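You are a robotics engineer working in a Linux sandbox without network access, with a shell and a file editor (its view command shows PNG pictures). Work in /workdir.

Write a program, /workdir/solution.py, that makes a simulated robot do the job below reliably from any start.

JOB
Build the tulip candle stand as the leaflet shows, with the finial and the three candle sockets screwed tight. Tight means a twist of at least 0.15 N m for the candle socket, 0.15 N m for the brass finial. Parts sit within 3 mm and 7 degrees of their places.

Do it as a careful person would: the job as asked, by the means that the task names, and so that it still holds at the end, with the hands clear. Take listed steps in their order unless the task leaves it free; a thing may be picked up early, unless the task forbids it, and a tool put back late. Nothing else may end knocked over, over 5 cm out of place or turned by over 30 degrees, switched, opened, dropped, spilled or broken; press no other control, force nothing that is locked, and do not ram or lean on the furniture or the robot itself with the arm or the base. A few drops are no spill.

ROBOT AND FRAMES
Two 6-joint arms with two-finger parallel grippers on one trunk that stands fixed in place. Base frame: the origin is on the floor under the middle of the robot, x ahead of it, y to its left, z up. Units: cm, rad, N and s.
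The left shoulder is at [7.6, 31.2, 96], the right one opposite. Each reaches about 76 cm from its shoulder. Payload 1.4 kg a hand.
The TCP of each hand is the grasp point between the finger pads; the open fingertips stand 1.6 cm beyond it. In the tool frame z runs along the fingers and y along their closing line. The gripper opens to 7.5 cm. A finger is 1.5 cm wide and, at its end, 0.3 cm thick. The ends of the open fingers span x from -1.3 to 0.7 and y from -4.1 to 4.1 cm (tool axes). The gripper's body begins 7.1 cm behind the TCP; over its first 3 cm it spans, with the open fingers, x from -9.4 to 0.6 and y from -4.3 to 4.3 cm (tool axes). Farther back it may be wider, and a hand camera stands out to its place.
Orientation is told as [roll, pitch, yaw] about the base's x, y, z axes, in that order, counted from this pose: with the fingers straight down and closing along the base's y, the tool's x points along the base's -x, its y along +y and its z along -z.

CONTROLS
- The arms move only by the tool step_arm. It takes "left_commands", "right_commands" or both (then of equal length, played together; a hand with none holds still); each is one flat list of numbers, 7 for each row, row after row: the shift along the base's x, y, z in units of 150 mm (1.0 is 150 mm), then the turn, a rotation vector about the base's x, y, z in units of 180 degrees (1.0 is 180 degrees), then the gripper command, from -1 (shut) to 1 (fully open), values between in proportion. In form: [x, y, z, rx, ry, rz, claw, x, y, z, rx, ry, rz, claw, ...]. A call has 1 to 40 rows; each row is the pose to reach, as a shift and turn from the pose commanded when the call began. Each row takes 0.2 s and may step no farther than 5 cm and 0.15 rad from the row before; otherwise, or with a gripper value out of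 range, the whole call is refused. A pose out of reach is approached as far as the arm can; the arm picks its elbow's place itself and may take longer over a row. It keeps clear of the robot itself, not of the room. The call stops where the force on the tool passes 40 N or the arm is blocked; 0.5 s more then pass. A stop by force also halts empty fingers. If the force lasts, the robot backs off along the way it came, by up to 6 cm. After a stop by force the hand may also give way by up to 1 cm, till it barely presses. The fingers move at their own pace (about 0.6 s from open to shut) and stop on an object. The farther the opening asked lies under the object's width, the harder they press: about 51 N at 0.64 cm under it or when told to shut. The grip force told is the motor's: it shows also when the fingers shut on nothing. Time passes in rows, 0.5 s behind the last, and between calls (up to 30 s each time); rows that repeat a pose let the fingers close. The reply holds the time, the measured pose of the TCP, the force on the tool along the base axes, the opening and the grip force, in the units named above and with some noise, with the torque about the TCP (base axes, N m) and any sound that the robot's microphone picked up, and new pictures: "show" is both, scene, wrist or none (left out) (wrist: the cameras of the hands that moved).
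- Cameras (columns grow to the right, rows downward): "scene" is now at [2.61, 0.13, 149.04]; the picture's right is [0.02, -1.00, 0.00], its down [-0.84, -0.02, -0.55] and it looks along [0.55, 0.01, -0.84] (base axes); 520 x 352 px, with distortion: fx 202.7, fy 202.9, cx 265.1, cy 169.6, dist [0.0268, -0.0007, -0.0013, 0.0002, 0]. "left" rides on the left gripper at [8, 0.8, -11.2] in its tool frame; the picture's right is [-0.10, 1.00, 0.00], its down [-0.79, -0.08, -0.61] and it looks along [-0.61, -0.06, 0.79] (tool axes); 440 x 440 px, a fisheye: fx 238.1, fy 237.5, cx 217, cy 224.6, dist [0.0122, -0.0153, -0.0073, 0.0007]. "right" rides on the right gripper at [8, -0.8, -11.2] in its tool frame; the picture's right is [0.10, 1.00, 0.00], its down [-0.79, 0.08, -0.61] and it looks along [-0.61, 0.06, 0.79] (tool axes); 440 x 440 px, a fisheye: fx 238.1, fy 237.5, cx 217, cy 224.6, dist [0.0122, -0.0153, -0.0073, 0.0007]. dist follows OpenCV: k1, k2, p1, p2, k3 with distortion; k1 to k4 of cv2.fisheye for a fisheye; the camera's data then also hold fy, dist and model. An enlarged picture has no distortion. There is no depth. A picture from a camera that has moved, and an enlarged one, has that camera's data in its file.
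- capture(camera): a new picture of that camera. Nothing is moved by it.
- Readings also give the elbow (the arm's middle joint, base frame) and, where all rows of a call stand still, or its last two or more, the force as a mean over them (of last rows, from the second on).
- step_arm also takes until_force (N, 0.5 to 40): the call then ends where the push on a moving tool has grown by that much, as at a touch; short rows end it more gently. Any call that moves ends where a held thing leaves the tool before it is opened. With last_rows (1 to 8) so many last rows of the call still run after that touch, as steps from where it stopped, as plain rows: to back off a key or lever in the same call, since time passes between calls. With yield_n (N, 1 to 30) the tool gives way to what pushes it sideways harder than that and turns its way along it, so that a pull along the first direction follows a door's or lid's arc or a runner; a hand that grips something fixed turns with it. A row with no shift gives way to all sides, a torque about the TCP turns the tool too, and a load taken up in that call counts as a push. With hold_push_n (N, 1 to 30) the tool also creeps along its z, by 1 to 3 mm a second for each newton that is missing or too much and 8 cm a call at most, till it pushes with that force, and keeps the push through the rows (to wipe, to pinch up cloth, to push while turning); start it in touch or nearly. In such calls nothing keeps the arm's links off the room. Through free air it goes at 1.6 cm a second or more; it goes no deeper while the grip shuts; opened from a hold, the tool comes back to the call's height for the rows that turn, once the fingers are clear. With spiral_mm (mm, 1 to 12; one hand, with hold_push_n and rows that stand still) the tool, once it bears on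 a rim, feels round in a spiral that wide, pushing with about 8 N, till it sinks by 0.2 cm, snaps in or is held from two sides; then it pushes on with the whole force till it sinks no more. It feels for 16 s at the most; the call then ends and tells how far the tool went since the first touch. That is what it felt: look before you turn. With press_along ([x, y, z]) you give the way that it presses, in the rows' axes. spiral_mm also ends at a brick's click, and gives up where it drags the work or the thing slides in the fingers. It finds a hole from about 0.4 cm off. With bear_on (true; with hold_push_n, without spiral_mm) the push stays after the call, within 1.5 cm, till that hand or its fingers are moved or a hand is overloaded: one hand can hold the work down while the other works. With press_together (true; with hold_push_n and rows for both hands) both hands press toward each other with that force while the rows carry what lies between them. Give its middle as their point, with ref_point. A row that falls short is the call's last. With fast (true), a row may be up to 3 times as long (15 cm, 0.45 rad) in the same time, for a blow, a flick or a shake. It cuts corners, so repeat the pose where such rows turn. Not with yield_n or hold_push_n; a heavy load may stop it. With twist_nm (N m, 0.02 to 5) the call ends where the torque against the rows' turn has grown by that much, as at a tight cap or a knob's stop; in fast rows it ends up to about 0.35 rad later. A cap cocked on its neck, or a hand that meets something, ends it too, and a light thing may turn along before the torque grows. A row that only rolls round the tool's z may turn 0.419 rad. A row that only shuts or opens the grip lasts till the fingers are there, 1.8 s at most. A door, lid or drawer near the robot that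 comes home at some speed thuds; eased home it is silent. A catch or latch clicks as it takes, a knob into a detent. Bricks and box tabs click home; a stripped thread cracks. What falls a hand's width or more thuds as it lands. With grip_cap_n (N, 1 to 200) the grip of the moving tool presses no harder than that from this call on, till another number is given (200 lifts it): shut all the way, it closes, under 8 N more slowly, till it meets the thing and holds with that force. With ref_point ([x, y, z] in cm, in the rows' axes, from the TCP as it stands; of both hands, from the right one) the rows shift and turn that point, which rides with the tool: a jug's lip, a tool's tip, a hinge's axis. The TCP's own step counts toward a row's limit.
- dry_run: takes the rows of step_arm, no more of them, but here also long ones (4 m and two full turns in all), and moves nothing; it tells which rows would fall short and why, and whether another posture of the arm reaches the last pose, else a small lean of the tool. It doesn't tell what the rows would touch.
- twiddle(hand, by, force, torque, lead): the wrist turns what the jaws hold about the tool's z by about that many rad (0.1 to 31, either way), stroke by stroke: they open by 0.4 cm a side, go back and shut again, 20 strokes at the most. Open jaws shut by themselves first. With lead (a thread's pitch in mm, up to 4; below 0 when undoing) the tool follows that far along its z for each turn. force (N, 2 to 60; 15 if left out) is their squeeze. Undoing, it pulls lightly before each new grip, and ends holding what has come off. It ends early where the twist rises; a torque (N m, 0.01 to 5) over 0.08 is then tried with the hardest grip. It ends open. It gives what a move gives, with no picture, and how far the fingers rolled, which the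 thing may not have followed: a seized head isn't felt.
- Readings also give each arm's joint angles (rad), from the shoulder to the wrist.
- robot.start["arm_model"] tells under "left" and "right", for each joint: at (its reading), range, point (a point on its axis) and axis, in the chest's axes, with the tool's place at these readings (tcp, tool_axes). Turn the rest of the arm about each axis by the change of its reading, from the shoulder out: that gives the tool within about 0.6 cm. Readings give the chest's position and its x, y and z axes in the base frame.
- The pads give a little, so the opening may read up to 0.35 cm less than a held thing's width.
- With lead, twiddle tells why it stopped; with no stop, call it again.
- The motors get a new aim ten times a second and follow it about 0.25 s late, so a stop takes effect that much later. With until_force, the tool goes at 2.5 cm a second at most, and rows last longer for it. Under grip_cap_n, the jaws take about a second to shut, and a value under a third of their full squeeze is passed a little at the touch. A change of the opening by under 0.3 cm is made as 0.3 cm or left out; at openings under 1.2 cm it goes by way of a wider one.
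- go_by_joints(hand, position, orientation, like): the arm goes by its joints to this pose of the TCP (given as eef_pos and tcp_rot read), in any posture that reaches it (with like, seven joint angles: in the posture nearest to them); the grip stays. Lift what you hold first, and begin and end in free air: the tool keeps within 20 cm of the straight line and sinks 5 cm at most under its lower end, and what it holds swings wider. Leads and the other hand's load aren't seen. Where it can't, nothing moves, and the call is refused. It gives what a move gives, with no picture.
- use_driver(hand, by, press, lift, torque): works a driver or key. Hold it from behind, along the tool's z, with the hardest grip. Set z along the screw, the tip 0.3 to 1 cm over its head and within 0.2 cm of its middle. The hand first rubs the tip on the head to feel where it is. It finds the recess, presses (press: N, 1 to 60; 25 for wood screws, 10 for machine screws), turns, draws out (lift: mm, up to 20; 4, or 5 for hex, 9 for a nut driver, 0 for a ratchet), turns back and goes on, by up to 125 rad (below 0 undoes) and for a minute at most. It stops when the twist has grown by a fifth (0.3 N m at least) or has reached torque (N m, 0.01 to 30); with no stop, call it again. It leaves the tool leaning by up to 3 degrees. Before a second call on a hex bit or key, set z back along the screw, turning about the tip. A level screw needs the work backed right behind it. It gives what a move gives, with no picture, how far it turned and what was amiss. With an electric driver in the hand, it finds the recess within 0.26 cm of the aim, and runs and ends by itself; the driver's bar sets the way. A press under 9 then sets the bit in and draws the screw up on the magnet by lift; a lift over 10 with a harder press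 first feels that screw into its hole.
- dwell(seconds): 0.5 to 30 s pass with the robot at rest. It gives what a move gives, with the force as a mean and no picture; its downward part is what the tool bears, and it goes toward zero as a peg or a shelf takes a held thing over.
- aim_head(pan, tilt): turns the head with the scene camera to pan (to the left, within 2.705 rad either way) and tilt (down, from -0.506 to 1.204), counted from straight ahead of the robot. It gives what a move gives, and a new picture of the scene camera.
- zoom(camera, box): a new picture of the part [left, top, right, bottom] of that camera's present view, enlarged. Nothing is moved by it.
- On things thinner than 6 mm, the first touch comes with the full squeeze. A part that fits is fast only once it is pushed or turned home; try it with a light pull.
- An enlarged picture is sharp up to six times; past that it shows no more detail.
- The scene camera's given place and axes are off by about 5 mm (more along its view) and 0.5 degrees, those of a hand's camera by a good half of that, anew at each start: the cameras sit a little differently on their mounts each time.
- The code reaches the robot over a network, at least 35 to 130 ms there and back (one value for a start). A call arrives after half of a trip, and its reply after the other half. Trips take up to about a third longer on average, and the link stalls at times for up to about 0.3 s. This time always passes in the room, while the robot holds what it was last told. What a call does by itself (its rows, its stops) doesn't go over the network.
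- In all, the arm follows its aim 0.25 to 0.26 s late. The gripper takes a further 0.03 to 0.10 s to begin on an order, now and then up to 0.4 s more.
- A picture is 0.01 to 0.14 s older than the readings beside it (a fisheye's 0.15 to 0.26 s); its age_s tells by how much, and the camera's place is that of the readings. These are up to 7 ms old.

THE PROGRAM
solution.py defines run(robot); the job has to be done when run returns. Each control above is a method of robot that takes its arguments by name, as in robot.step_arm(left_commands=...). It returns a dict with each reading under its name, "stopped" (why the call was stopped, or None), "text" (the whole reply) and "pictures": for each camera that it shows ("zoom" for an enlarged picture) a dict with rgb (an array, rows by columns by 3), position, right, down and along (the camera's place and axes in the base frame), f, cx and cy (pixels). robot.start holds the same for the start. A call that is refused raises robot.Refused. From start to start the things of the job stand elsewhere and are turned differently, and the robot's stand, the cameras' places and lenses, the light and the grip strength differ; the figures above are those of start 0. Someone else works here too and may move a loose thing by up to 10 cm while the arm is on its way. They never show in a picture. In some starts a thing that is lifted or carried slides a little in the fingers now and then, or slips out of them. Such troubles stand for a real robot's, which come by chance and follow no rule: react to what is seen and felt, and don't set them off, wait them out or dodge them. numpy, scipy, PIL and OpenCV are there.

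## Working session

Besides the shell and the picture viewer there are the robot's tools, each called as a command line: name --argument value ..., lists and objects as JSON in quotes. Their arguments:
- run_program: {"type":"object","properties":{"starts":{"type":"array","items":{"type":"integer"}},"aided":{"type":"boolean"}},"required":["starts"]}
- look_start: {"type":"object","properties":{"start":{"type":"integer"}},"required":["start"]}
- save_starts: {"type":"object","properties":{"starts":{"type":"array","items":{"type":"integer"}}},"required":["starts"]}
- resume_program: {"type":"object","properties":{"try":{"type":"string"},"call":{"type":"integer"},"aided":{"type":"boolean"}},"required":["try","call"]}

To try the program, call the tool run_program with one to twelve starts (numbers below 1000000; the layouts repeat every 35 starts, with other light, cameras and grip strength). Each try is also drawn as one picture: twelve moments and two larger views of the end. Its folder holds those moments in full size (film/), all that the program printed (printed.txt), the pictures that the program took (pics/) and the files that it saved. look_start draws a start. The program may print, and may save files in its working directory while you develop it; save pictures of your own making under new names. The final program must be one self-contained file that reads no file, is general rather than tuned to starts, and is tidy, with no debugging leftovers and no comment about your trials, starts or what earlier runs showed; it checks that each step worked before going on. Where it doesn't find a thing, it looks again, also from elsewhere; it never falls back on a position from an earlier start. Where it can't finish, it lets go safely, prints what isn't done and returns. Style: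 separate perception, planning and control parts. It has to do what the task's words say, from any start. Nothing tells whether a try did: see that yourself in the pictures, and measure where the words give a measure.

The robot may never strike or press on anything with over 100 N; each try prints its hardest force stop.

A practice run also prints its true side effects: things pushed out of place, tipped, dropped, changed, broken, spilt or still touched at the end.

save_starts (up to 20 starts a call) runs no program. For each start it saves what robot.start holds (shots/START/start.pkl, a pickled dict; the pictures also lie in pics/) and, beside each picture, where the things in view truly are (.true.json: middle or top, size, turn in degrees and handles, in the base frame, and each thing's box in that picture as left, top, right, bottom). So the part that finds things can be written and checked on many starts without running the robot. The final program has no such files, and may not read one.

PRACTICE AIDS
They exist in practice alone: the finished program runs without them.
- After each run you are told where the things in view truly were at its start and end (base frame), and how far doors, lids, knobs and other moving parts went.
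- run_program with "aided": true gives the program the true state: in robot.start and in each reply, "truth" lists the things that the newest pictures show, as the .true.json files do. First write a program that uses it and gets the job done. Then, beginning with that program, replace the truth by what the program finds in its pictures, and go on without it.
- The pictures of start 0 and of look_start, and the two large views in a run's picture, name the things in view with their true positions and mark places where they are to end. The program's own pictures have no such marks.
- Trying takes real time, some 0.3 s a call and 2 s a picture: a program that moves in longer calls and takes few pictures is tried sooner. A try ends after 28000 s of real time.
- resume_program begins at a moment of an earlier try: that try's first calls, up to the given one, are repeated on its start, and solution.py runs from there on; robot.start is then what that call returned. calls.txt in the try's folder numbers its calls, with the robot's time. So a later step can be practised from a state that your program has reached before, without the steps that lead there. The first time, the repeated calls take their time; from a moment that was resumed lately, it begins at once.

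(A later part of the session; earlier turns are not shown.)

```bash
cd /workdir; cat src/70_skills*
```

```text
# =====================================================================================
# Control: handling the parts
# =====================================================================================

FREE_TWIST, STROKE_TWIST, TIGHT_TWIST, FIRM_SQUEEZE = 0.12, 0.22, 0.32, 48
TOUCH, MOST_NUDGE, BUMP = 3.5, 7, 13


class Hands:
    """What the arms do with the parts, each move checked by the cameras or by feel."""

    def __init__(self, eyes, plan):
        self.eyes, self.plan = eyes, plan
        self.watchers = []

    def go(self, arm, goal, opening=None):
        if opening and not arm.held:
            arm.opening = opening
        arm.follow(self.plan.route(arm, goal))

    def is_out(self, arm):
        return np.linalg.norm((arm.at - self.plan.rest_pose(arm))[:3, 3]) > 4

    def rest(self, arm):
        if self.is_out(arm):
            self.go(arm, self.plan.rest_pose(arm))

    def withdraw(self, arm, height):
        arm.follow(self.plan.way_up(arm, height))

    def calibrate(self, arm, tray):
        """Learns how an arm's readings and camera are off, by looking at a tray and at the foot."""
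        eyes, foot = self.eyes, self.eyes.foot
        self.go(arm, self.plan.viewpoint(arm, np.r_[tray, 0]), FULL_OPENING)
        eyes.overlook(arm, [part for part in eyes.loose if np.linalg.norm(part.middle[:2] - tray) < 20])
        if eyes.lost:
            eyes.search_with(arm)
        for turn, opening in ((30 * DEG, FULL_OPENING), (-30 * DEG, 3.0)):
            self.go(arm, self.plan.viewpoint(arm, foot.at[:3, 3], turn * arm.sign, 35 * DEG, 7), opening)
            if opening == FULL_OPENING:
                foot.loosen(spread(2, 0, 0, 2))
                self.confirm(eyes.overlook(arm, [foot]), foot)
            self.confirm(eyes.look([arm], (foot.at[:3, 3] + 12 * Z + arm.at[:3, 3]) / 2, 7), foot)

    def confirm(self, fit, part, least=CLEAR):
        """Makes sure that a part, or the foot with all that is on it, shows in the pictures of a fit."""
        if fit.support(self.eyes.stand if part is self.eyes.foot else [part]) < least:
            fit.undo()
            if part in self.eyes.loose:
                self.eyes.doubt(part)
            raise Trouble('the %s is not where it was' % part.kind)

    def examine(self, part):
        """Looks closely, with the head and with a hand, at a part that was found out of its place."""
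        eyes, centre = self.eyes, part.middle
        overhead = eyes.zoom(None, centre, part.kind.size + 3)
        arm = min(eyes.arms, key=lambda arm: np.linalg.norm(centre - arm.chain.base) + 15 * bool(arm.held))
        self.go(arm, self.plan.viewpoint(arm, centre))
        eyes.overlook(arm, [other for other in eyes.near(centre, 15) if not other.rivals])
        eyes.examine(part, [overhead, eyes.zoom(arm, centre, part.kind.size + 4)])
        self.rest(arm)

    def approach(self, arm, part, goal):
        """Brings the open fingers straight down round a part; goal tells the tool's pose from where the part is seen."""
        kind, lift = part.kind, part.kind.lift
        centre = lambda: apply(part.at, (3, 0, 11) if kind is FOOT else (kind.middle + kind.grip_point) / 2)
        radius = 1.25 * min(kind.size, 5)
        self.go(arm, self.plan.overhead(arm, goal(), kind), kind.opening)
        if part in self.eyes.loose:
            self.eyes.check_round(arm, part.middle)
        arm.move(shifted(goal(), lift * Z), 1.0)
        part.loosen(spread(0.3, 1, 0.05, 3) if is_lying(part.at) else spread(0.15, 0, 0, 0.1 if kind.round else 1))
        for _ in range(3):
            self.confirm(self.eyes.look([arm], centre() + Z, max(7, radius)), part)
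            off = np.linalg.norm(goal()[:2, 3] - arm.at[:2, 3])
            if off > 0.3:
                arm.move(shifted(goal(), lift * Z), 0.5)
            if off < 0.8:
                break
        for _ in range(2):
            with suppress(Stop):
                arm.move(goal(), 0.5, until_force=BUMP)
            touches, short = arm.force[2] > TOUCH, arm.at[2, 3] - goal()[2, 3]
            if touches or short < 0.4:
                break
        if short > 0.7:
            raise Trouble('the fingers met something on their way to the %s' % kind)
        self.confirm(self.eyes.look([arm], centre(), max(4.5, radius)), part, 0.25)
        end = goal()
        if touches:
            end[2, 3] = max(end[2, 3], arm.at[2, 3] + 0.15)
            arm.move(end, 0.3)
        arm.settle(end, 0 * Z, np.array([1, 1, 0.7, 4, 4, 4]), 0.13)

    def clasp(self, arm, kind, squeeze):
        arm.grip(0, squeeze)
        if not arm.grips(kind):
            arm.grip(0)
        if not arm.grips(kind):
            raise Trouble('the fingers missed the %s' % kind)

    def pick(self, arm, part, tilt, azimuth):
        kind, turn = part.kind, azimuth - part.yaw
        self.approach(arm, part, lambda: grasp(kind, part.at, part.yaw + turn, tilt))
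        self.clasp(arm, kind, kind.squeeze)
        if part.shape is not kind.shape:
            self.eyes.holders.append(part.at[:3, 3])
        if part.seat:
            part.seat.fill(None)
            part.rest = np.eye(4)
        part.attach(arm, np.r_[0.05, 0.3, 0.05, np.array([2, 1, 2]) * DEG])
        arm.held, part.shape = part, kind.shape
        part.centre_in_hand()
        arm.move(shifted(arm.at, 3 * Z), 0.4)
        self.check_load(arm, self.eyes.look([arm], part.middle, max(4, 1.3 * kind.size)))

    def check_load(self, arm, fit):
        """Makes sure that the held part is seen as it lies in the fingers."""
        part = arm.held
        if not arm.grips(part.kind):
            raise Trouble('the %s has slipped' % part.kind)
        if fit.support([part]) < 0.5 or not part.kind.round:
            fit.retry(part, fit.promising(part, part.big_slips()))
            self.confirm(fit, part)

    def inspect(self, part, seat, radius):
        """Looks at a part and at its seat together."""
        kind = part.kind
        mouth = apply(seat.at, (0, 0, min(seat.entry, 2.5)))
        under = apply(part.at, (min(1, kind.grip_at), 0, min(kind.height / 2, 2)))
        return self.eyes.look(self.watchers, (mouth + under) / 2, max(radius, np.linalg.norm(mouth - under) / 2 + 2.5))

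    def align(self, arm, seat, azimuth, height=None, tolerance=0.06, tries=6):
        part = arm.held
        height = seat.miss(part)[2] if height is None else height
        weights = np.array([1, 1, 0.25, 3.5, 3.5, 0.3 if part.kind.round else 3.5])
        arm.settle(holding_at(part, seat, height, azimuth), part.local[:3, 3], weights, tolerance, tries)

    def line_up(self, arm, seat, azimuth):
        """Brings the held part to just above its seat, with the other hand's camera watching from the side."""
        part, watcher = arm.held, self.plan.other(arm)
        self.rest(watcher)
        self.go(arm, holding_at(part, seat, self.plan.hover(seat), azimuth))
        watcher.opening = FULL_OPENING
        track = self.plan.way_to_watch(watcher, apply(seat.at, (0, 0, min(seat.entry, 4))), holding_at(part, seat, 0, azimuth))
        self.watchers = [arm, watcher] if track else [arm]
        if track:
            watcher.follow(track)
        self.eyes.foot.loosen(spread(0.15, 0, 0, 0.7))
        if seat.parent is not self.eyes.foot:
            seat.parent.loosen(spread(0.01, 0.3))
        part.allow_slip(0.15, 3 * DEG)
        fit = self.inspect(part, seat, 7)
        self.confirm(fit, self.eyes.foot, 0.28)
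        self.check_load(arm, fit)
        if np.hypot(*seat.miss(part)[:2]) > 0.4:
            arm.move(holding_at(part, seat, seat.miss(part)[2], azimuth), 0.4)
        arm.move(holding_at(part, seat, seat.entry + 1.1, azimuth), 0.5)
        self.poise(arm, seat, azimuth)

    def poise(self, arm, seat, azimuth):
        """Sets the held part exactly over its seat."""
        part = arm.held
        arm.move(holding_at(part, seat, seat.entry + 0.45, azimuth), 0.3)
        part.allow_slip(0.05, DEG)
        self.check_load(arm, self.inspect(part, seat, 4.5))
        self.align(arm, seat, azimuth, seat.entry + 0.3, 0.12 if part.kind is GLASS else 0.06)

    def feed(self, arm, seat, azimuth):
        """Feeds a branch's peg into its pocket in short steps and looks after each, as it may catch and swing unfelt.

        The peg is kept toward the wrist's side of the pocket, where it does not dig in.
        """
        part = arm.held
        side = (apply(arm.at, -17 * Z) - part.at[:3, 3]) * (1, 1, 0)
        side /= max(np.linalg.norm(side), 6)
        height = lambda: seat.miss(part)[2]
        ease = lambda to, lean: arm.move(shifted(holding_at(part, seat, to, azimuth), lean * side), 0.25, arm.bearing_force)
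        for _ in range(14):
            goal = max(min(height() - 0.7, seat.entry - 0.55), -0.05)
            ease(goal, 0.08 if goal > 0 else 0.04)
            if height() > goal + 0.35:
                ease(height() + 0.1, 0.2)
                ease(goal, 0.16)
            self.review(arm, seat)
            if seat.holds(part) and height() < 0.2:
                return
            if height() > seat.entry - 0.3:
                arm.move(shifted(arm.at, (seat.entry + 0.7 - height()) * Z), 0.3)
                self.poise(arm, seat, azimuth)
            elif np.linalg.norm(seat.miss(part)[3:]) > 1.5 * DEG:
                ease(height() + 0.05, 0.04)
        raise Trouble('the %s does not go into its pocket' % part.kind)

    def review(self, arm, seat):
        """Looks how the held part stands to its seat after it may have touched that."""
        arm.held.allow_slip(0.05, 4 * DEG)
        self.eyes.foot.loosen(spread(0.03, 0, 0, 0.3))
        self.check_load(arm, self.inspect(arm.held, seat, 4.5))

    def lower(self, arm, seat, azimuth):
        """Lets the held part down on its seat, or on the first turn of its thread, and presses lightly."""
        part = arm.held
        end = seat.entry - 0.3 if part.kind.screws else 0.0
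        stops = (seat.entry - 1.5, 3.3, 2.0) if part.kind is GLASS else (seat.entry - 0.4, seat.entry - 1.1)
        for _ in range(5):
            before = seat.miss(part)[2]
            for height in [stop for stop in stops if end + 0.4 < stop < before] + [end]:
                arm.move(shifted(arm.at, (height - seat.miss(part)[2]) * Z), 0.25, arm.bearing_force)
                if seat.miss(part)[2] > height + 0.45:
                    break
                if part.kind is GLASS and height == 3.3:
                    self.check_load(arm, self.inspect(part, seat, 5.5))
                if height > end:
                    self.align(arm, seat, azimuth, None, 0.09, 2)
            arm.bear(-2.0 * Z)
            self.review(arm, seat)
            aside, height = np.hypot(*seat.miss(part)[:2]), seat.miss(part)[2]
            if aside < 0.3 and height < end + (0.2 if part.kind.screws else 0.3):
                return
            if aside < 0.2 and height < min(before - 0.2, seat.entry - 0.45) and part.kind is not GLASS:
                continue
            arm.move(shifted(arm.at, (seat.entry + 0.9 - height) * Z), 0.3)
            self.poise(arm, seat, azimuth)
        raise Trouble('the %s does not go on its place' % part.kind)

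    def let_go(self, arm, seat):
        part = arm.held
        arm.bear(0 * Z)
        part.attach(seat.parent, spread(0.05, 1))
        arm.held = None
        seat.fill(part)
        arm.grip(part.kind.opening)

    def check_seated(self, seat):
        """Makes sure that a part that was let go sits where it belongs."""
        part = seat.part
        last = part.local
        home = seat.local @ upright((0, 0, 0), azimuth_of((inv(seat.local) @ last)[:3, 0]) * part.kind.round)
        part.put(seat.parent, home, spread(0.12, 2, 0.12, 0.1 if part.kind.round else 2))
        self.eyes.foot.loosen(spread(0.05, 0, 0, 0.5))
        fit = self.inspect(part, seat, max(5, 1.4 * part.kind.size))
        if fit.support([part]) < 0.45:
            fit.retry(part, [difference(last, home)])
        if fit.support([part]) < 0.25:
            self.eyes.lose(part)
            raise Trouble('the %s is not to be seen on its place' % part.kind)
        if not seat.holds(part):
            raise Trouble('the %s does not sit right' % part.kind)

    def turn(self, arm, seat, angle):
        """Turns the gripped part clockwise by an angle; tells whether it met a twist on the way."""
        axis, start, parts = seat.at[:3, 3], arm.at, math.ceil(angle / (95 * DEG))
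        for index in range(parts):
            shares = (index + eased(math.ceil(angle / parts / 0.1) + 1)) / parts
            track = arm.track([turned_about(start, axis, -share * angle) for share in shares])
            try:
                arm.follow(track, -1.5 * Z, twist_nm=STROKE_TWIST)
            except Stop as stop:
                if arm.grips(seat.kind) and 'force' in str(stop):
                    raise
                return True
            if arm.torque[2] > 0.8 * STROKE_TWIST:
                return True
        return False

    def tighten(self, arm, seat, angle):
        """Turns the firmly gripped part on in small steps while it resists; tells what is left of an angle, or None if tight.

        It is tight if the twist at rest rises high, or stays up as the pads slide.
        """
        start, twists = arm.at, []
        for turn in np.arange(2.5 * DEG, min(angle, 50 * DEG), 2.5 * DEG):
            arm.follow(arm.track([turned_about(start, seat.at[:3, 3], -turn)]), -1.5 * Z)
            twists.append(arm.torque[2])
            if twists[-1] > TIGHT_TWIST or len(twists) >= 8 and min(twists[-5:]) > STROKE_TWIST:
                return None
            if len(twists) >= 6 and max(twists[-2:]) < FREE_TWIST:
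                break
        arm.grip(0, seat.kind.squeeze)
        return angle - turn

    def start_thread(self, arm, seat):
        """Gives the held part its first turn, where there is room for that, and tries by a light pull that its thread took."""
        self.rest(self.plan.other(arm))
        self.watchers = [arm]
        angle = self.plan.first_stroke(arm, seat)
        if angle > 85 * DEG:
            self.turn(arm, seat, angle)
            before = arm.at
            arm.bear(2.5 * Z)
            if arm.at[2, 3] - before[2, 3] > 0.4:
                raise Trouble('the thread of the %s has not taken' % seat.kind)

    def swing(self, arm, seat, azimuth, tilt):
        """Takes the open fingers round a screwed part to another azimuth and tilt."""
        at = pose((*seat.at[:2, 3], seat.part.at[2, 3]))
        now, leaning = attitude(arm.at)
        bearing = self.plan.bearing(arm, at[:3, 3])
        now, azimuth = (bearing + wrap(angle - bearing) for angle in (now, azimuth))
        count = math.ceil(max(abs(azimuth - now), abs(tilt - leaning)) / 0.1) + 3
        arm.follow(arm.track([grasp(seat.kind, at, now + t * (azimuth - now), leaning + t * (tilt - leaning))
                              for t in eased(count)]))

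    def review_thread(self, seat):
        """Looks how far down its thread a part has got."""
        part, last = seat.part, seat.part.local[:3, 3]
        part.loosen(spread(0.02, 0.3, 0.15, 0))
        self.eyes.foot.loosen(spread(0.08, 0, 0, 0.7))
        fit = self.inspect(part, seat, 5)
        if fit.support([part]) < 0.5:
            fit.retry(part, [np.r_[apply(seat.local, height * Z) - last, 0, 0, 0] for height in (0, 0.3, 0.6, 0.9)])
        self.confirm(fit, part, 0.25)

    def regain(self, seat):
        """Brings the fingers of the handier arm round a part that is on its thread, and tells which arm that is."""
        arm = max(self.plan.arms, key=lambda arm: self.plan.choose_stroke(arm, seat)[0])
        tilt, first, angle = self.stroke(arm, seat)
        self.watchers = [arm]
        self.approach(arm, seat.part, lambda: grasp(seat.kind, seat.part.at, first - angle / 2, max(tilt, 20 * DEG)))
        return arm

    def stroke(self, arm, seat):
        """The tilt, the first azimuth and the angle of an arm's strokes."""
        _, tilt, first, angle = self.plan.choose_stroke(arm, seat)
        if tilt is None:
            raise Trouble('there is no room to turn the %s' % seat.kind)
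        return tilt, first, angle

    def screw(self, arm, seat):
        """Screws a part in, stroke by stroke, and tries its tightness whenever a stroke has met a twist or it looks home."""
        part, kind = seat.part, seat.kind
        tilt, first, angle = self.stroke(arm, seat)
        home = False
        for count in range(round(24 * math.pi / angle)):
            self.swing(arm, seat, first, tilt)
            if count % 3 == 0 or home:
                self.review_thread(seat)
            home = home or seat.miss(part)[2] < 0.03
            arm.settle(grasp(kind, pose((*seat.at[:2, 3], part.at[2, 3])), first, tilt), 0 * Z,
                       np.array([1, 1, 0.5, 3, 3, 0.3]), 0.2, 3)
            self.clasp(arm, kind, FIRM_SQUEEZE if home else kind.squeeze)
            left = self.tighten(arm, seat, angle) if home else angle
            home = left is None or self.turn(arm, seat, left)
            arm.bear(0 * Z)
            arm.grip(kind.opening)
            if left is None:
                return self.swing(arm, seat, first - angle / 2, max(tilt, 20 * DEG))
        raise Trouble('the %s does not get tight' % kind)

    def straighten(self, arm, seat):
        """Grips a socket, and leads it sideways with a growing push till its branch is in line with its bracket."""
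        branch, socket = seat.parent, apply(seat.part.at, SOCKET.grip_point)
        place, hold = apply(branch.seat.at @ inv(branch.at), socket), apply(inv(arm.at), socket) * (1, 0, 1)
        self.clasp(arm, SOCKET, SOCKET.squeeze)
        start, across = arm.at, branch.seat.at[:3, 1]
        way = across * (across @ (place - apply(start, hold)))
        track = arm.track(line(start, shifted(start, way), 0.1))
        branch.loosen(spread(0, 0, 0, 3))
        for push in np.arange(0, MOST_NUDGE, 0.35):
            arm.follow(track[-1:] if push else track, push * unit(way))
            if unit(way) @ (place - apply(arm.at, hold)) < 0.04:
                break
        arm.bear(0 * Z)
        arm.grip(SOCKET.opening)
        branch.put(branch.parent, branch.local @ upright((0, 0, 0), -branch.skew), spread(0.02, 0.2, 0.02, 3))
        self.withdraw(arm, SOCKET.lift)

    def put_down(self, arm, seat=None):
        """Sets the held part on a free place, which is handy for a seat if one is given, and lets it go."""
        part, tool = arm.held, self.plan.choose_spot(arm, seat)
        self.go(arm, shifted(tool, 2.5 * Z))
        arm.move(tool, 0.3, arm.bearing_force)
        arm.bear(-2.0 * Z)
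        self.release(arm)
        self.withdraw(arm, part.kind.lift)

    def release(self, arm):
        part = arm.held
        arm.bear(0 * Z)
        part.attach(self.eyes.table, spread(0.3, 2))
        arm.held = None
        arm.grip(part.kind.opening)

    def tow(self, arm, tilt, poses):
        """Draws the foot through some poses by the end of a bracket, lifting it just enough to ease it along."""
        foot = self.eyes.foot
        turn = round(wrap(azimuth_of(poses[0][:3, 0]) - foot.yaw) / THIRD) * THIRD
        foot.nominal = foot.nominal @ upright((0, 0, 0), turn)
        self.approach(arm, foot, lambda: grasp(FOOT, foot.at, foot.yaw + math.pi, tilt))
        self.clasp(arm, FOOT, FOOT.squeeze)
        hold = inv(foot.at) @ arm.at
        try:
            arm.bear(8 * Z)
            for leg in range(3):
                tools = [at @ hold for at in poses[6 * leg:6 * leg + 7]]
                path = [between(a, b, t) for a, b in zip(tools[:-1], tools[1:])
                        for t in np.linspace(0, 1, 1 + math.ceil(np.linalg.norm((a - b)[:3, 3]) / 0.45))[1:]]
                if path:
                    arm.follow(arm.track(path), 8 * Z + 5 * poses[6][:3, 0] * (leg == 1))
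        finally:
            at = arm.at @ inv(hold)
            arm.slacken(upright((*at[:2, 3], foot.at[2, 3]), azimuth_of(at[:3, 0])) @ hold)
            at = arm.at @ inv(hold)
            foot.put(self.eyes.table, upright((*at[:2, 3], 0), azimuth_of(at[:3, 0])), spread(0.5, 0.02, 0.01, 3))
            arm.grip(3.5)
        self.withdraw(arm, 4.5)
        self.confirm(self.eyes.look([arm], foot.at[:3, 3] + 10 * Z, 8), foot)
```

```bash
cd /workdir; cat src/80_job*
```

```text
# =====================================================================================
# The job
# =====================================================================================

class Job:
    """Goes through the leaflet, and starts a step over where it did not work."""

    ATTEMPTS = 8

    def __init__(self, robot):
        estimate, link = Estimate(), Link(robot)
        self.arms = [Arm(link, side, estimate) for side in ('left', 'right')]
        self.eyes = Eyes(link, estimate, self.arms)
        self.plan = Planner(self.eyes, self.arms)
        self.hands = Hands(self.eyes, self.plan)
        self.seats = {}

    def insist(self, step, *arguments):
        """Does a step; after trouble it takes the hands away, looks at everything again and starts the step over."""
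        for attempt in range(self.ATTEMPTS):
            try:
                if attempt:
                    self.recover(keep_hold=attempt % 2 == 1)
                step(*arguments)
                for arm in self.arms:
                    arm.approve()
                return
            except Exception as trouble:
                print('Trouble:', trouble)
                self.plan.setbacks += [arm.at for arm in self.arms]
        raise Trouble('no attempt worked')

    def free_hands(self, keep_hold=False):
        """Takes both hands clear of the work."""
        for arm in self.arms:
            part = arm.held
            if part and not arm.grips(part.kind):
                arm.grip(0)
            if part and arm.width < 0.25:
                arm.held = None
                self.eyes.lose(part)
            if not arm.held and arm.opening == 0:
                arm.grip(arm.width + 1.6)
            if self.hands.is_out(arm):
                with suppress(Stop):
                    arm.bear(arm.bearing_force)
                    self.hands.withdraw(arm, float(np.clip(self.plan.summit() + 3 - arm.at[2, 3], 0, 7)) + 1)
        self.rest_hands(keep_hold)

    def rest_hands(self, keep_hold=False):
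        """Takes the hands to their rest: first the idle one, unless the other is in its way."""
        idle, busy = sorted(self.arms, key=lambda arm: (bool(arm.held), -np.linalg.norm((arm.at - self.eyes.foot.at)[:2, 3])))
        with suppress(NoWay):
            self.hands.rest(idle)
        for arm in (busy, idle):
            if arm.held and not (keep_hold and arm.grips(arm.held.kind)):
                self.hands.put_down(arm)
            self.hands.rest(arm)

    def recover(self, keep_hold=False):
        if self.eyes.layout:
            self.free_hands(keep_hold)
            for arm in self.arms:
                arm.fall_back()
            self.eyes.survey()
            self.examine()

    def examine(self):
        for part in self.eyes.loose:
            if part.rivals:
                self.hands.examine(part)

    def need(self, kind):
        """The parts of a kind that stand ready; if none is known, it looks for them with the hands' cameras too."""
        eyes = self.eyes
        ready = lambda: [part for part in eyes.parts if part.kind is kind and not part.seat]
        middle, *trays = eyes.layout.places
        for arm, place in zip(self.arms * 2, (*trays, middle, middle)):
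            if not ready():
                self.hands.go(arm, self.plan.viewpoint(arm, np.r_[place, 0]), FULL_OPENING)
                eyes.search_with(arm)
                self.hands.rest(arm)
                self.examine()
        if not ready():
            raise Trouble('no %s is to be seen' % kind)
        return ready()

    def look_round(self):
        for arm in self.arms:
            arm.park_at(self.plan.rest_pose(arm))
        for pan, tilt in ((0.0, 1.0), (0.0, 0.85), (0.25, 1.1), (-0.25, 1.1)):
            self.eyes.turn_head(pan, tilt)
            if self.eyes.map_trays():
                self.eyes.survey()
                return self.need(FOOT)
        raise Trouble('the trays are not to be seen')

    def calibrate(self, arm, tray):
        self.need(FOOT)
        self.hands.calibrate(arm, tray)
        self.hands.rest(arm)
        self.eyes.map_trays()
        self.examine()

    def place_foot(self):
        """Brings the foot to where both arms will reach all its branches."""
        self.need(FOOT)
        for _ in range(2):
            tow = self.plan.choose_tow()
            if tow is None:
                return
            if any(arm.held for arm in self.arms):
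                self.rest_hands()
            self.hands.rest(self.plan.other(tow[0]))
            self.hands.tow(*tow)

    def fetch(self, seat):
        """Takes up a part for a seat and tells with which arm.

        One that lies awkwardly is first laid down in a better way; where it is hemmed in, a neighbour is moved.
        """
        self.rest_hands()
        self.eyes.remember()
        parts = [seat.part] if seat.part else self.need(seat.kind)
        choice = self.plan.choose_fetch(parts, seat)
        neighbours = [other for other in self.eyes.near(parts[0].middle, parts[0].kind.size + 2) if other in self.eyes.loose]
        if choice is None and (move := self.plan.choose_fetch(parts) or self.plan.choose_fetch(neighbours)):
            self.hands.pick(*move)
            self.hands.put_down(move[0], seat if move[1] in parts else None)
            self.recover()
            choice = self.plan.choose_fetch(self.need(seat.kind), seat)
        if choice is None:
            raise Trouble('no arm can take a %s to its place' % seat.kind)
        self.hands.pick(*choice)
        return choice[0]

    def mount(self, seat):
        """Puts a part on a seat, screws it tight if it is of that kind, and checks it."""
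        hands, plan, kind = self.hands, self.plan, seat.kind
        if len(self.eyes.stand) < 2:
            self.place_foot()
        if seat.part and kind.screws:
            arm = hands.regain(seat)
        else:
            arm = next((arm for arm in self.arms if arm.held and arm.held.kind is kind), None) or self.fetch(seat)
            azimuth = plan.choose_azimuth(arm, seat)
            hands.line_up(arm, seat, azimuth)
            (hands.feed if kind is BRANCH else hands.lower)(arm, seat, azimuth)
            if kind.screws:
                hands.start_thread(arm, seat)
            hands.let_go(arm, seat)
        if kind.screws:
            hands.screw(arm, seat)
        hands.withdraw(arm, kind.lift)
        hands.check_seated(seat)
        seat.done = True

    def straighten(self):
        """Sets the branches in line again that the tightening of their sockets has turned in their pockets."""
        for count in range(6):
            self.rest_hands()
            self.hands.confirm(self.eyes.look_over(), self.eyes.foot)
            seat = max((seat for seat in self.seats[SOCKET] if seat.done), key=lambda seat: abs(seat.parent.skew))
            if abs(seat.parent.skew) < (0.7 + 0.15 * count) * DEG:
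                return
            self.hands.straighten(self.hands.regain(seat), seat)

    def prepare(self):
        self.insist(self.look_round)
        for arm, tray in zip(self.arms, self.eyes.layout.trays):
            self.insist(self.calibrate, arm, tray)
        self.insist(self.place_foot)

    def assemble(self):
        """Fills all empty seats in the leaflet's order."""
        for kind, carrier, places, entry in LEAFLET:
            if kind not in self.seats:
                self.seats[kind] = [Seat(kind, part, place, entry)
                                    for part in self.eyes.stand if part.kind is carrier for place in places]
            while seats := [seat for seat in self.seats[kind] if not seat.done]:
                self.insist(self.mount, self.plan.choose_seat(seats))
                if kind is SOCKET:
                    self.insist(self.straighten)

    def build(self):
        """Builds the stand, looks it over with the hands clear, and mends what is amiss."""
        self.prepare()
        for _ in range(2):
            self.assemble()
            self.insist(self.free_hands)
            missing = self.eyes.missing()
            if not missing:
                return
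            for part in missing:
                self.eyes.lose(part)
            self.recover()

    def finish(self):
        """Takes the hands clear, and tells what is left undone."""
        for attempt in range(4):
            try:
                for arm in self.arms:
                    if arm.held and attempt > 1:
                        self.hands.release(arm)
                self.free_hands()
                break
            except Exception as trouble:
                print('Trouble:', trouble)
        undone = [(kind.count - sum(seat.done for seat in self.seats.get(kind, [])), kind) for kind, *_ in LEAFLET]
        undone = ['%d x %s' % entry for entry in undone if entry[0]]
        print('Not done: ' + ', '.join(undone) if undone else 'The candle stand is built.')


def run(robot):
    job = Job(robot)
    try:
        job.build()
    except Exception as trouble:
        print('Giving up:', trouble)
    job.finish()
```

```bash
cd /workdir; cat src/60_arm*
```

```text
# =====================================================================================
# Control: the arms
# =====================================================================================

class Link:
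    """Passes calls on to the robot, and the readings in each reply on to both arms."""

    def __init__(self, robot):
        self.robot, self.arms = robot, []

    def call(self, name, **arguments):
        try:
            reply = getattr(self.robot, name)(**arguments)
        except self.robot.Refused as refusal:
            raise Trouble('the robot refused %s: %s' % (name, refusal)) from None
        for arm in self.arms:
            arm.read(reply)
        return reply


class Chain:
    """The six joints of an arm."""

    USED = [0, 1, 3, 4, 5, 6]
    ELBOW_RANGE = 0.45, 2.82

    def __init__(self, model, chest):
        self.rest = np.array(model['at'], float)[self.USED]
        self.limits = np.array(model['range'], float)[self.USED]
        self.limits[2] = self.ELBOW_RANGE
        self.points = apply(chest, np.array(model['point'])[self.USED])
        self.axes = unit(np.array(model['axis'])[self.USED] @ chest[:3, :3].T)
        self.tool = chest @ pose(model['tcp'], square_up(np.array(model['tool_axes'], float).T))
        self.base = self.points[0]

    def forward(self, joints):
        """The tool's pose, its slope by the joints, and a point on each joint's axis."""
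        turn, shift = np.eye(3), np.zeros(3)
        axes, points = np.zeros((2, 6, 3))
        for i, angle in enumerate(joints - self.rest):
            axes[i], points[i] = turn @ self.axes[i], turn @ self.points[i] + shift
            turn = turn @ rot(self.axes[i] * angle)
            shift = points[i] - turn @ self.points[i]
        tool = pose(shift, turn) @ self.tool
        return tool, np.vstack([np.cross(axes, tool[:3, 3] - points).T, axes.T]), points

    def inverse(self, goal, joints=None):
        """Joint angles that put the tool at the goal, or None."""
        if joints is None:
            bearing = azimuth_of(goal[:3, 3] - self.base)
            turn = wrap(azimuth_of(goal[:3, 1]) - math.pi / 2 - bearing)
            mirror = -np.sign(self.axes[0, 2])
            joints = np.array([-mirror * bearing, 0.4, 1.6, 0.6, math.pi / 2, 0.8 * mirror * turn])
        for _ in range(25):
            tool, slope, _ = self.forward(joints)
            error = difference(goal, tool)
            if np.abs(error[:3]).max() < 2e-3 and np.abs(error[3:]).max() < 1e-4:
                return wrap(joints)
            step = np.linalg.lstsq(slope, error, rcond=1e-6)[0]
            joints = joints + step * min(1.0, 0.5 / np.abs(step).max())
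            joints[2] = max(joints[2], 0.33)
        return None

    def room(self, joints):
        """How far the joint nearest to a limit is from it."""
        if joints is None:
            return -1.0
        return float(min(np.min(joints - self.limits[:, 0]), np.min(self.limits[:, 1] - joints)))


class Play:
    """Learns by how much each joint stays behind its aim: a bias, and friction against the way it goes."""

    GROWTH_WITH_REACH = np.array([0, 0.00026, 0, 0, 0, 0])

    def __init__(self, chain):
        self.chain = chain
        self.value = np.c_[[0, -0.002, -0.001, 0, 0, 0], [0.0045, 0.004, 0.0085, 0.008, 0.0075, 0.007]]
        self.cov = np.tile(np.diag([0.004, 0.0025]) ** 2, (6, 1, 1))

    def lag(self, way, joints):
        reach = np.linalg.norm((self.chain.forward(joints)[0][:3, 3] - self.chain.base)[:2])
        return self.value[:, 0] + way * (self.value[:, 1] + self.GROWTH_WITH_REACH * reach)

    def drift(self, amount):
        self.cov[:, 0, 0] += amount ** 2
        self.cov[:, 1, 1] += (0.3 * amount) ** 2

    def learn(self, way, surprise, moved):
        for i in np.flatnonzero(moved):
            row = np.array([1, way[i]])
            gain = self.cov[i] @ row / (row @ self.cov[i] @ row + 0.002 ** 2)
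            self.value[i] += gain * np.clip(surprise[i], -0.02, 0.02)
            self.cov[i] -= np.outer(gain, row @ self.cov[i])


class Arm:
    """One arm. As a frame it is the tool where it truly is: the joints' readings plus estimated offsets."""

    OFFSETS = np.array([0.016, 0.016, 0.016, 0.032, 0.032, 0.032])
    BACKLASH = np.array([0.0024, 0.0008, 0.0003, 0.0003, 0.0006, 0.0008])
    STIFFNESS = np.array([80.0, 80.0, 80.0, 10.0, 10.0, 10.0])

    def __init__(self, link, side, estimate):
        self.link, self.side, self.estimate = link, side, estimate
        link.arms.append(self)
        self.sign = 1 if side == 'left' else -1
        start = link.robot.start
        self.chain = Chain(start['arm_model'][side], pose(start['chest position'], square_up(np.array(start['chest axes']).T)))
        self.block, self.proven = estimate.add(self.OFFSETS), (np.zeros(6), self.OFFSETS)
        self.play = Play(self.chain)
        self.way, self.lash = np.zeros(6), np.zeros(6)
        self.joints, self.cached, self.shapes = None, (None, None), {}
        self.read(start)
        self.aim = self.joints
        self.opening, self.squeeze = FULL_OPENING, None
        self.held, self.lead = None, np.zeros(6)
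        self.lens = start['pictures'][side]
        self.camera = Frame(self, inv(self.reading) @ camera_pose(self.lens), spread(0.28, 0.35))

    def read(self, reply):
        """Takes in the readings of a reply."""
        side = self.side
        if side + '_eef_pos' in reply:
            axes = Rotation.from_euler('xyz', reply[side + '_tcp_rot']).as_matrix() @ FINGERS_DOWN
            self.update(pose(reply[side + '_eef_pos'], axes), np.array(reply[side + '_joint angles'], float)[Chain.USED])
            self.force = np.array(reply.get(side + '_mean force', reply[side + '_force']), float)
            self.torque = np.array(reply[side + '_wrist_torque'], float)
            self.width = reply[side + '_grip_width']

    def update(self, reading, coarse):
        """Takes in the tool's pose as read, which tells the joints more finely than their own readings do."""
        joints = self.chain.inverse(reading, coarse)
        joints = coarse if joints is None else joints
        if self.joints is not None:
            travel = np.maximum(np.abs(joints - self.joints) - 0.001, 0)
            self.lash = np.clip(self.lash + np.sign(joints - self.joints) * travel / 0.002, -1, 1)
            backlash = 0.0004 * np.minimum(travel / 0.01, 1) + 0.00015
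            wander = (0.0015 * np.sqrt(travel) + 0.004 * min(np.linalg.norm(travel), 2.0)) * (1, 1, 1, 1.5, 1.5, 1.5)
            self.estimate.loosen(self.block, np.hypot(backlash, wander))
        self.reading, self.joints, self.cached = reading, joints, (None, None)

    def loosen(self, share):
        """Gives up a share of what was learnt about the offsets."""
        self.estimate.loosen(self.block, share * self.OFFSETS)

    def approve(self):
        """Notes the offsets, and their deviations, with which a step has worked."""
        self.proven = self.offsets, np.sqrt(np.diag(self.estimate.cov)[self.block])

    def fall_back(self):
        """Goes back to the offsets with which a step last worked, and trusts them less."""
        offsets, deviations = self.proven
        self.estimate.restart(self.block, np.hypot(deviations, 0.3 * self.OFFSETS), value=offsets)

    @property
    def offsets(self):
        return self.estimate.mean[self.block]

    def posture(self):
        if self.cached[0] is not self.estimate.mean:
            self.cached = self.estimate.mean, self.chain.forward(self.joints + self.offsets - self.BACKLASH * self.lash)
        return self.cached[1]

    @property
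    def at(self):
        return self.posture()[0]

    def slope(self):
        rows = np.zeros((6, len(self.estimate.mean)))
        rows[:, self.block] = self.posture()[1]
        return rows

    @property
    def shape(self):
        width = round(self.width, 2)
        if width not in self.shapes:
            self.shapes = {width: gripper_shape(width)}
        return self.shapes[width]

    def solve(self, goal, near=None):
        """The joint readings at which the tool truly is at the goal, or None."""
        joints = self.chain.inverse(goal, None if near is None else near + self.offsets)
        return None if joints is None else joints - self.offsets

    def tool_at(self, joints):
        return self.chain.forward(joints + self.offsets)[0]

    def give(self, joints, force, torque=(0, 0, 0)):
        """By how much the aims must lead the joints for the tool to exert a force and a torque."""
        return self.chain.forward(joints)[1].T @ np.r_[np.asarray(force) / 100, torque] / self.STIFFNESS

    def track(self, path, joints=None):
        """The joint readings along a path of tool poses that begins at some readings, or else where the arm is."""
        joints = self.joints if joints is None else joints
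        track, least = [], min(0.025, self.chain.room(joints) - 0.01)
        for goal in path:
            joints = self.solve(goal, joints)
            if self.chain.room(joints) < least:
                raise NoWay('the %s arm does not reach' % self.side)
            track.append(joints)
        return track

    def aims_for(self, track, push):
        """Aims that make the joints follow a track in spite of friction and backlash while the tool exerts a push."""
        reached, way, aims = self.joints - self.BACKLASH * self.lash, self.way.copy(), []
        aim = self.aim - self.lead
        for count, joints in enumerate(track, 1):
            moves = np.abs(joints - reached) > np.where(np.sign(joints - reached) == way, 0.0003, 0.0008)
            way = np.where(moves, np.sign(joints - reached), way)
            reached = np.where(moves, joints, reached)
            aim = np.where(moves, joints + self.BACKLASH * way + self.play.lag(way, joints), aim)
            lead = self.lead + (self.give(joints, push) - self.lead) * min(1.0, count / min(len(track), 4))
            aims.append(aim + lead)
        return aims, way, lead

    def send(self, aims, openings=None, **options):
        """Plays joint aims as rows of step_arm; tells why it was stopped, if it was."""
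        openings = [self.opening] * len(aims) if openings is None else openings
        rows, last = [], self.aim
        for aim, opening in zip(aims, openings):
            step = difference(self.chain.forward(aim)[0], self.chain.forward(last)[0])
            parts = math.ceil(max(np.linalg.norm(step[:3]) / 4.6, np.linalg.norm(step[3:]) / 0.14, 0.5))
            rows += [(last + (aim - last) * (k + 1) / parts, opening) for k in range(parts)]
            last = aim
        for first in range(0, len(rows), 40):
            origin, commands = self.chain.forward(self.aim)[0], []
            for aim, opening in rows[first:first + 40]:
                step = difference(self.chain.forward(aim)[0], origin)
                commands += [*(step[:3] / 15), *(step[3:] / math.pi), 2 * opening / FULL_OPENING - 1]
            reply = self.link.call('step_arm', **{self.side + '_commands': [float(c) for c in commands]}, **options)
            self.aim, self.opening = aim, opening
            if reply['stopped']:
                self.aim, self.lead = self.joints, np.zeros(6)
                return reply['stopped']
            if any('out of reach' in key for key in reply):
                self.aim = self.joints + self.lead + self.play.lag(self.way, self.joints)
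                if np.abs(aim - self.aim).max() > 0.04:
                    return 'the %s arm fell short' % self.side
        return None

    def play_aims(self, aims, openings=None, **options):
        stopped = self.send(aims + aims[-1:], openings and openings + openings[-1:], **options)
        if stopped:
            raise Stop(stopped)

    def follow(self, track, push=None, openings=None, **options):
        """Moves along a track of joint readings: in touch, with a push in newtons, or else in free air."""
        before = self.joints
        aims, self.way, self.lead = self.aims_for(track, self.bearing_force if push is None else push)
        self.play_aims(aims, openings, **options)
        self.play.drift(0.0005 + 0.004 * min(1.0, np.abs(self.joints - before).max()))
        if push is None:
            surprise = self.aim - self.joints - self.lead - self.play.lag(self.way, self.joints)
            if np.abs(surprise).max() > 0.05:
                self.aim = self.aim - surprise
            else:
                self.play.learn(self.way, surprise, (self.joints - before) * self.way > 0.004)

    @property
    def bearing_force(self):
        return Z * (self.held.kind.weight if self.held else 0.0)

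    def move(self, goal, stride=1.5, push=None, **options):
        self.follow(self.track(line(self.at, goal, stride)), push, **options)

    def settle(self, goal, point, weights, tolerance, tries=6):
        """Creeps to a nearby goal with the joints that promise the least weighted error at a point of the tool.

        If the tool comes to bear on something, it gives up and eases off.
        """
        first, borne = self.aim, self.force[2]
        for _ in range(tries):
            carry = weights[:, None] * lever(self.at[:3, :3] @ point)
            error, slope = carry @ difference(goal, self.at), carry @ self.posture()[1]
            if np.linalg.norm(error) < tolerance:
                return
            lag, bias = self.aim - self.joints - self.lead, self.play.lag(0, self.joints)
            friction, options = self.play.lag(1, self.joints) - bias, []
            for count in (1, 2, 3, 4):
                for used in map(list, combinations(range(6), count)):
                    step = np.zeros(6)
                    step[used] = np.linalg.solve(slope[:, used].T @ slope[:, used] + 4 * np.eye(count), slope[:, used].T @ error)
                    slack = np.maximum(0.75 * friction - np.sign(step) * (lag - bias), 0)
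                    scatter = np.abs(np.sign(step)) * (0.001 + 0.08 * slack)
                    cost = np.sum((slope @ step - error) ** 2) + np.sum((slope * scatter) ** 2)
                    options.append((cost, step, slack))
            _, step, slack = min(options, key=lambda option: option[0])
            if self.chain.room(self.joints + step) < 0.02:
                return
            self.way = np.where(step != 0, np.sign(step), self.way)
            self.play_aims([self.aim + step + np.sign(step) * slack])
            if self.force[2] > max(borne, 0) + 5.5:
                return self.play_aims([first])

    def bear(self, push):
        """Exerts a push where the hand is."""
        self.follow([self.joints] * 3, push)

    def slacken(self, goal):
        """Eases off all pushes, toward a pose in which the tool is borne by what it holds."""
        joints = self.track([goal])[0]
        end, self.way, self.lead = joints + self.play.lag(0, joints), np.zeros(6), np.zeros(6)
        self.play_aims([self.aim + (end - self.aim) * share for share in eased(6)])

    def grip(self, opening, squeeze=None):
        """Opens or shuts the fingers where the hand is."""
        options = {} if squeeze in (None, self.squeeze) else {'grip_cap_n': squeeze}
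        self.squeeze = squeeze or self.squeeze
        opening = min(opening, FULL_OPENING)
        self.play_aims([self.aim], [opening], **options)

    def grips(self, kind):
        """Whether the fingers are shut on something as wide as a kind of part."""
        return self.opening == 0 and abs(self.width + 0.08 - 2 * kind.grip_radius) < 0.28

    def park_at(self, goal):
        """Goes to a pose in free air by the robot's own joint motion, which also tells the aim exactly."""
        joints = self.chain.inverse(goal)
        angles = Rotation.from_matrix(goal[:3, :3] @ FINGERS_DOWN).as_euler('xyz')
        self.link.call('go_by_joints', hand=self.side, position=[float(v) for v in goal[:3, 3]],
                       orientation=[float(v) for v in angles], like=[float(v) for v in np.insert(joints, 2, 0)])
        self.aim, self.way, self.lead = joints, np.sign(joints - self.joints), np.zeros(6)
```

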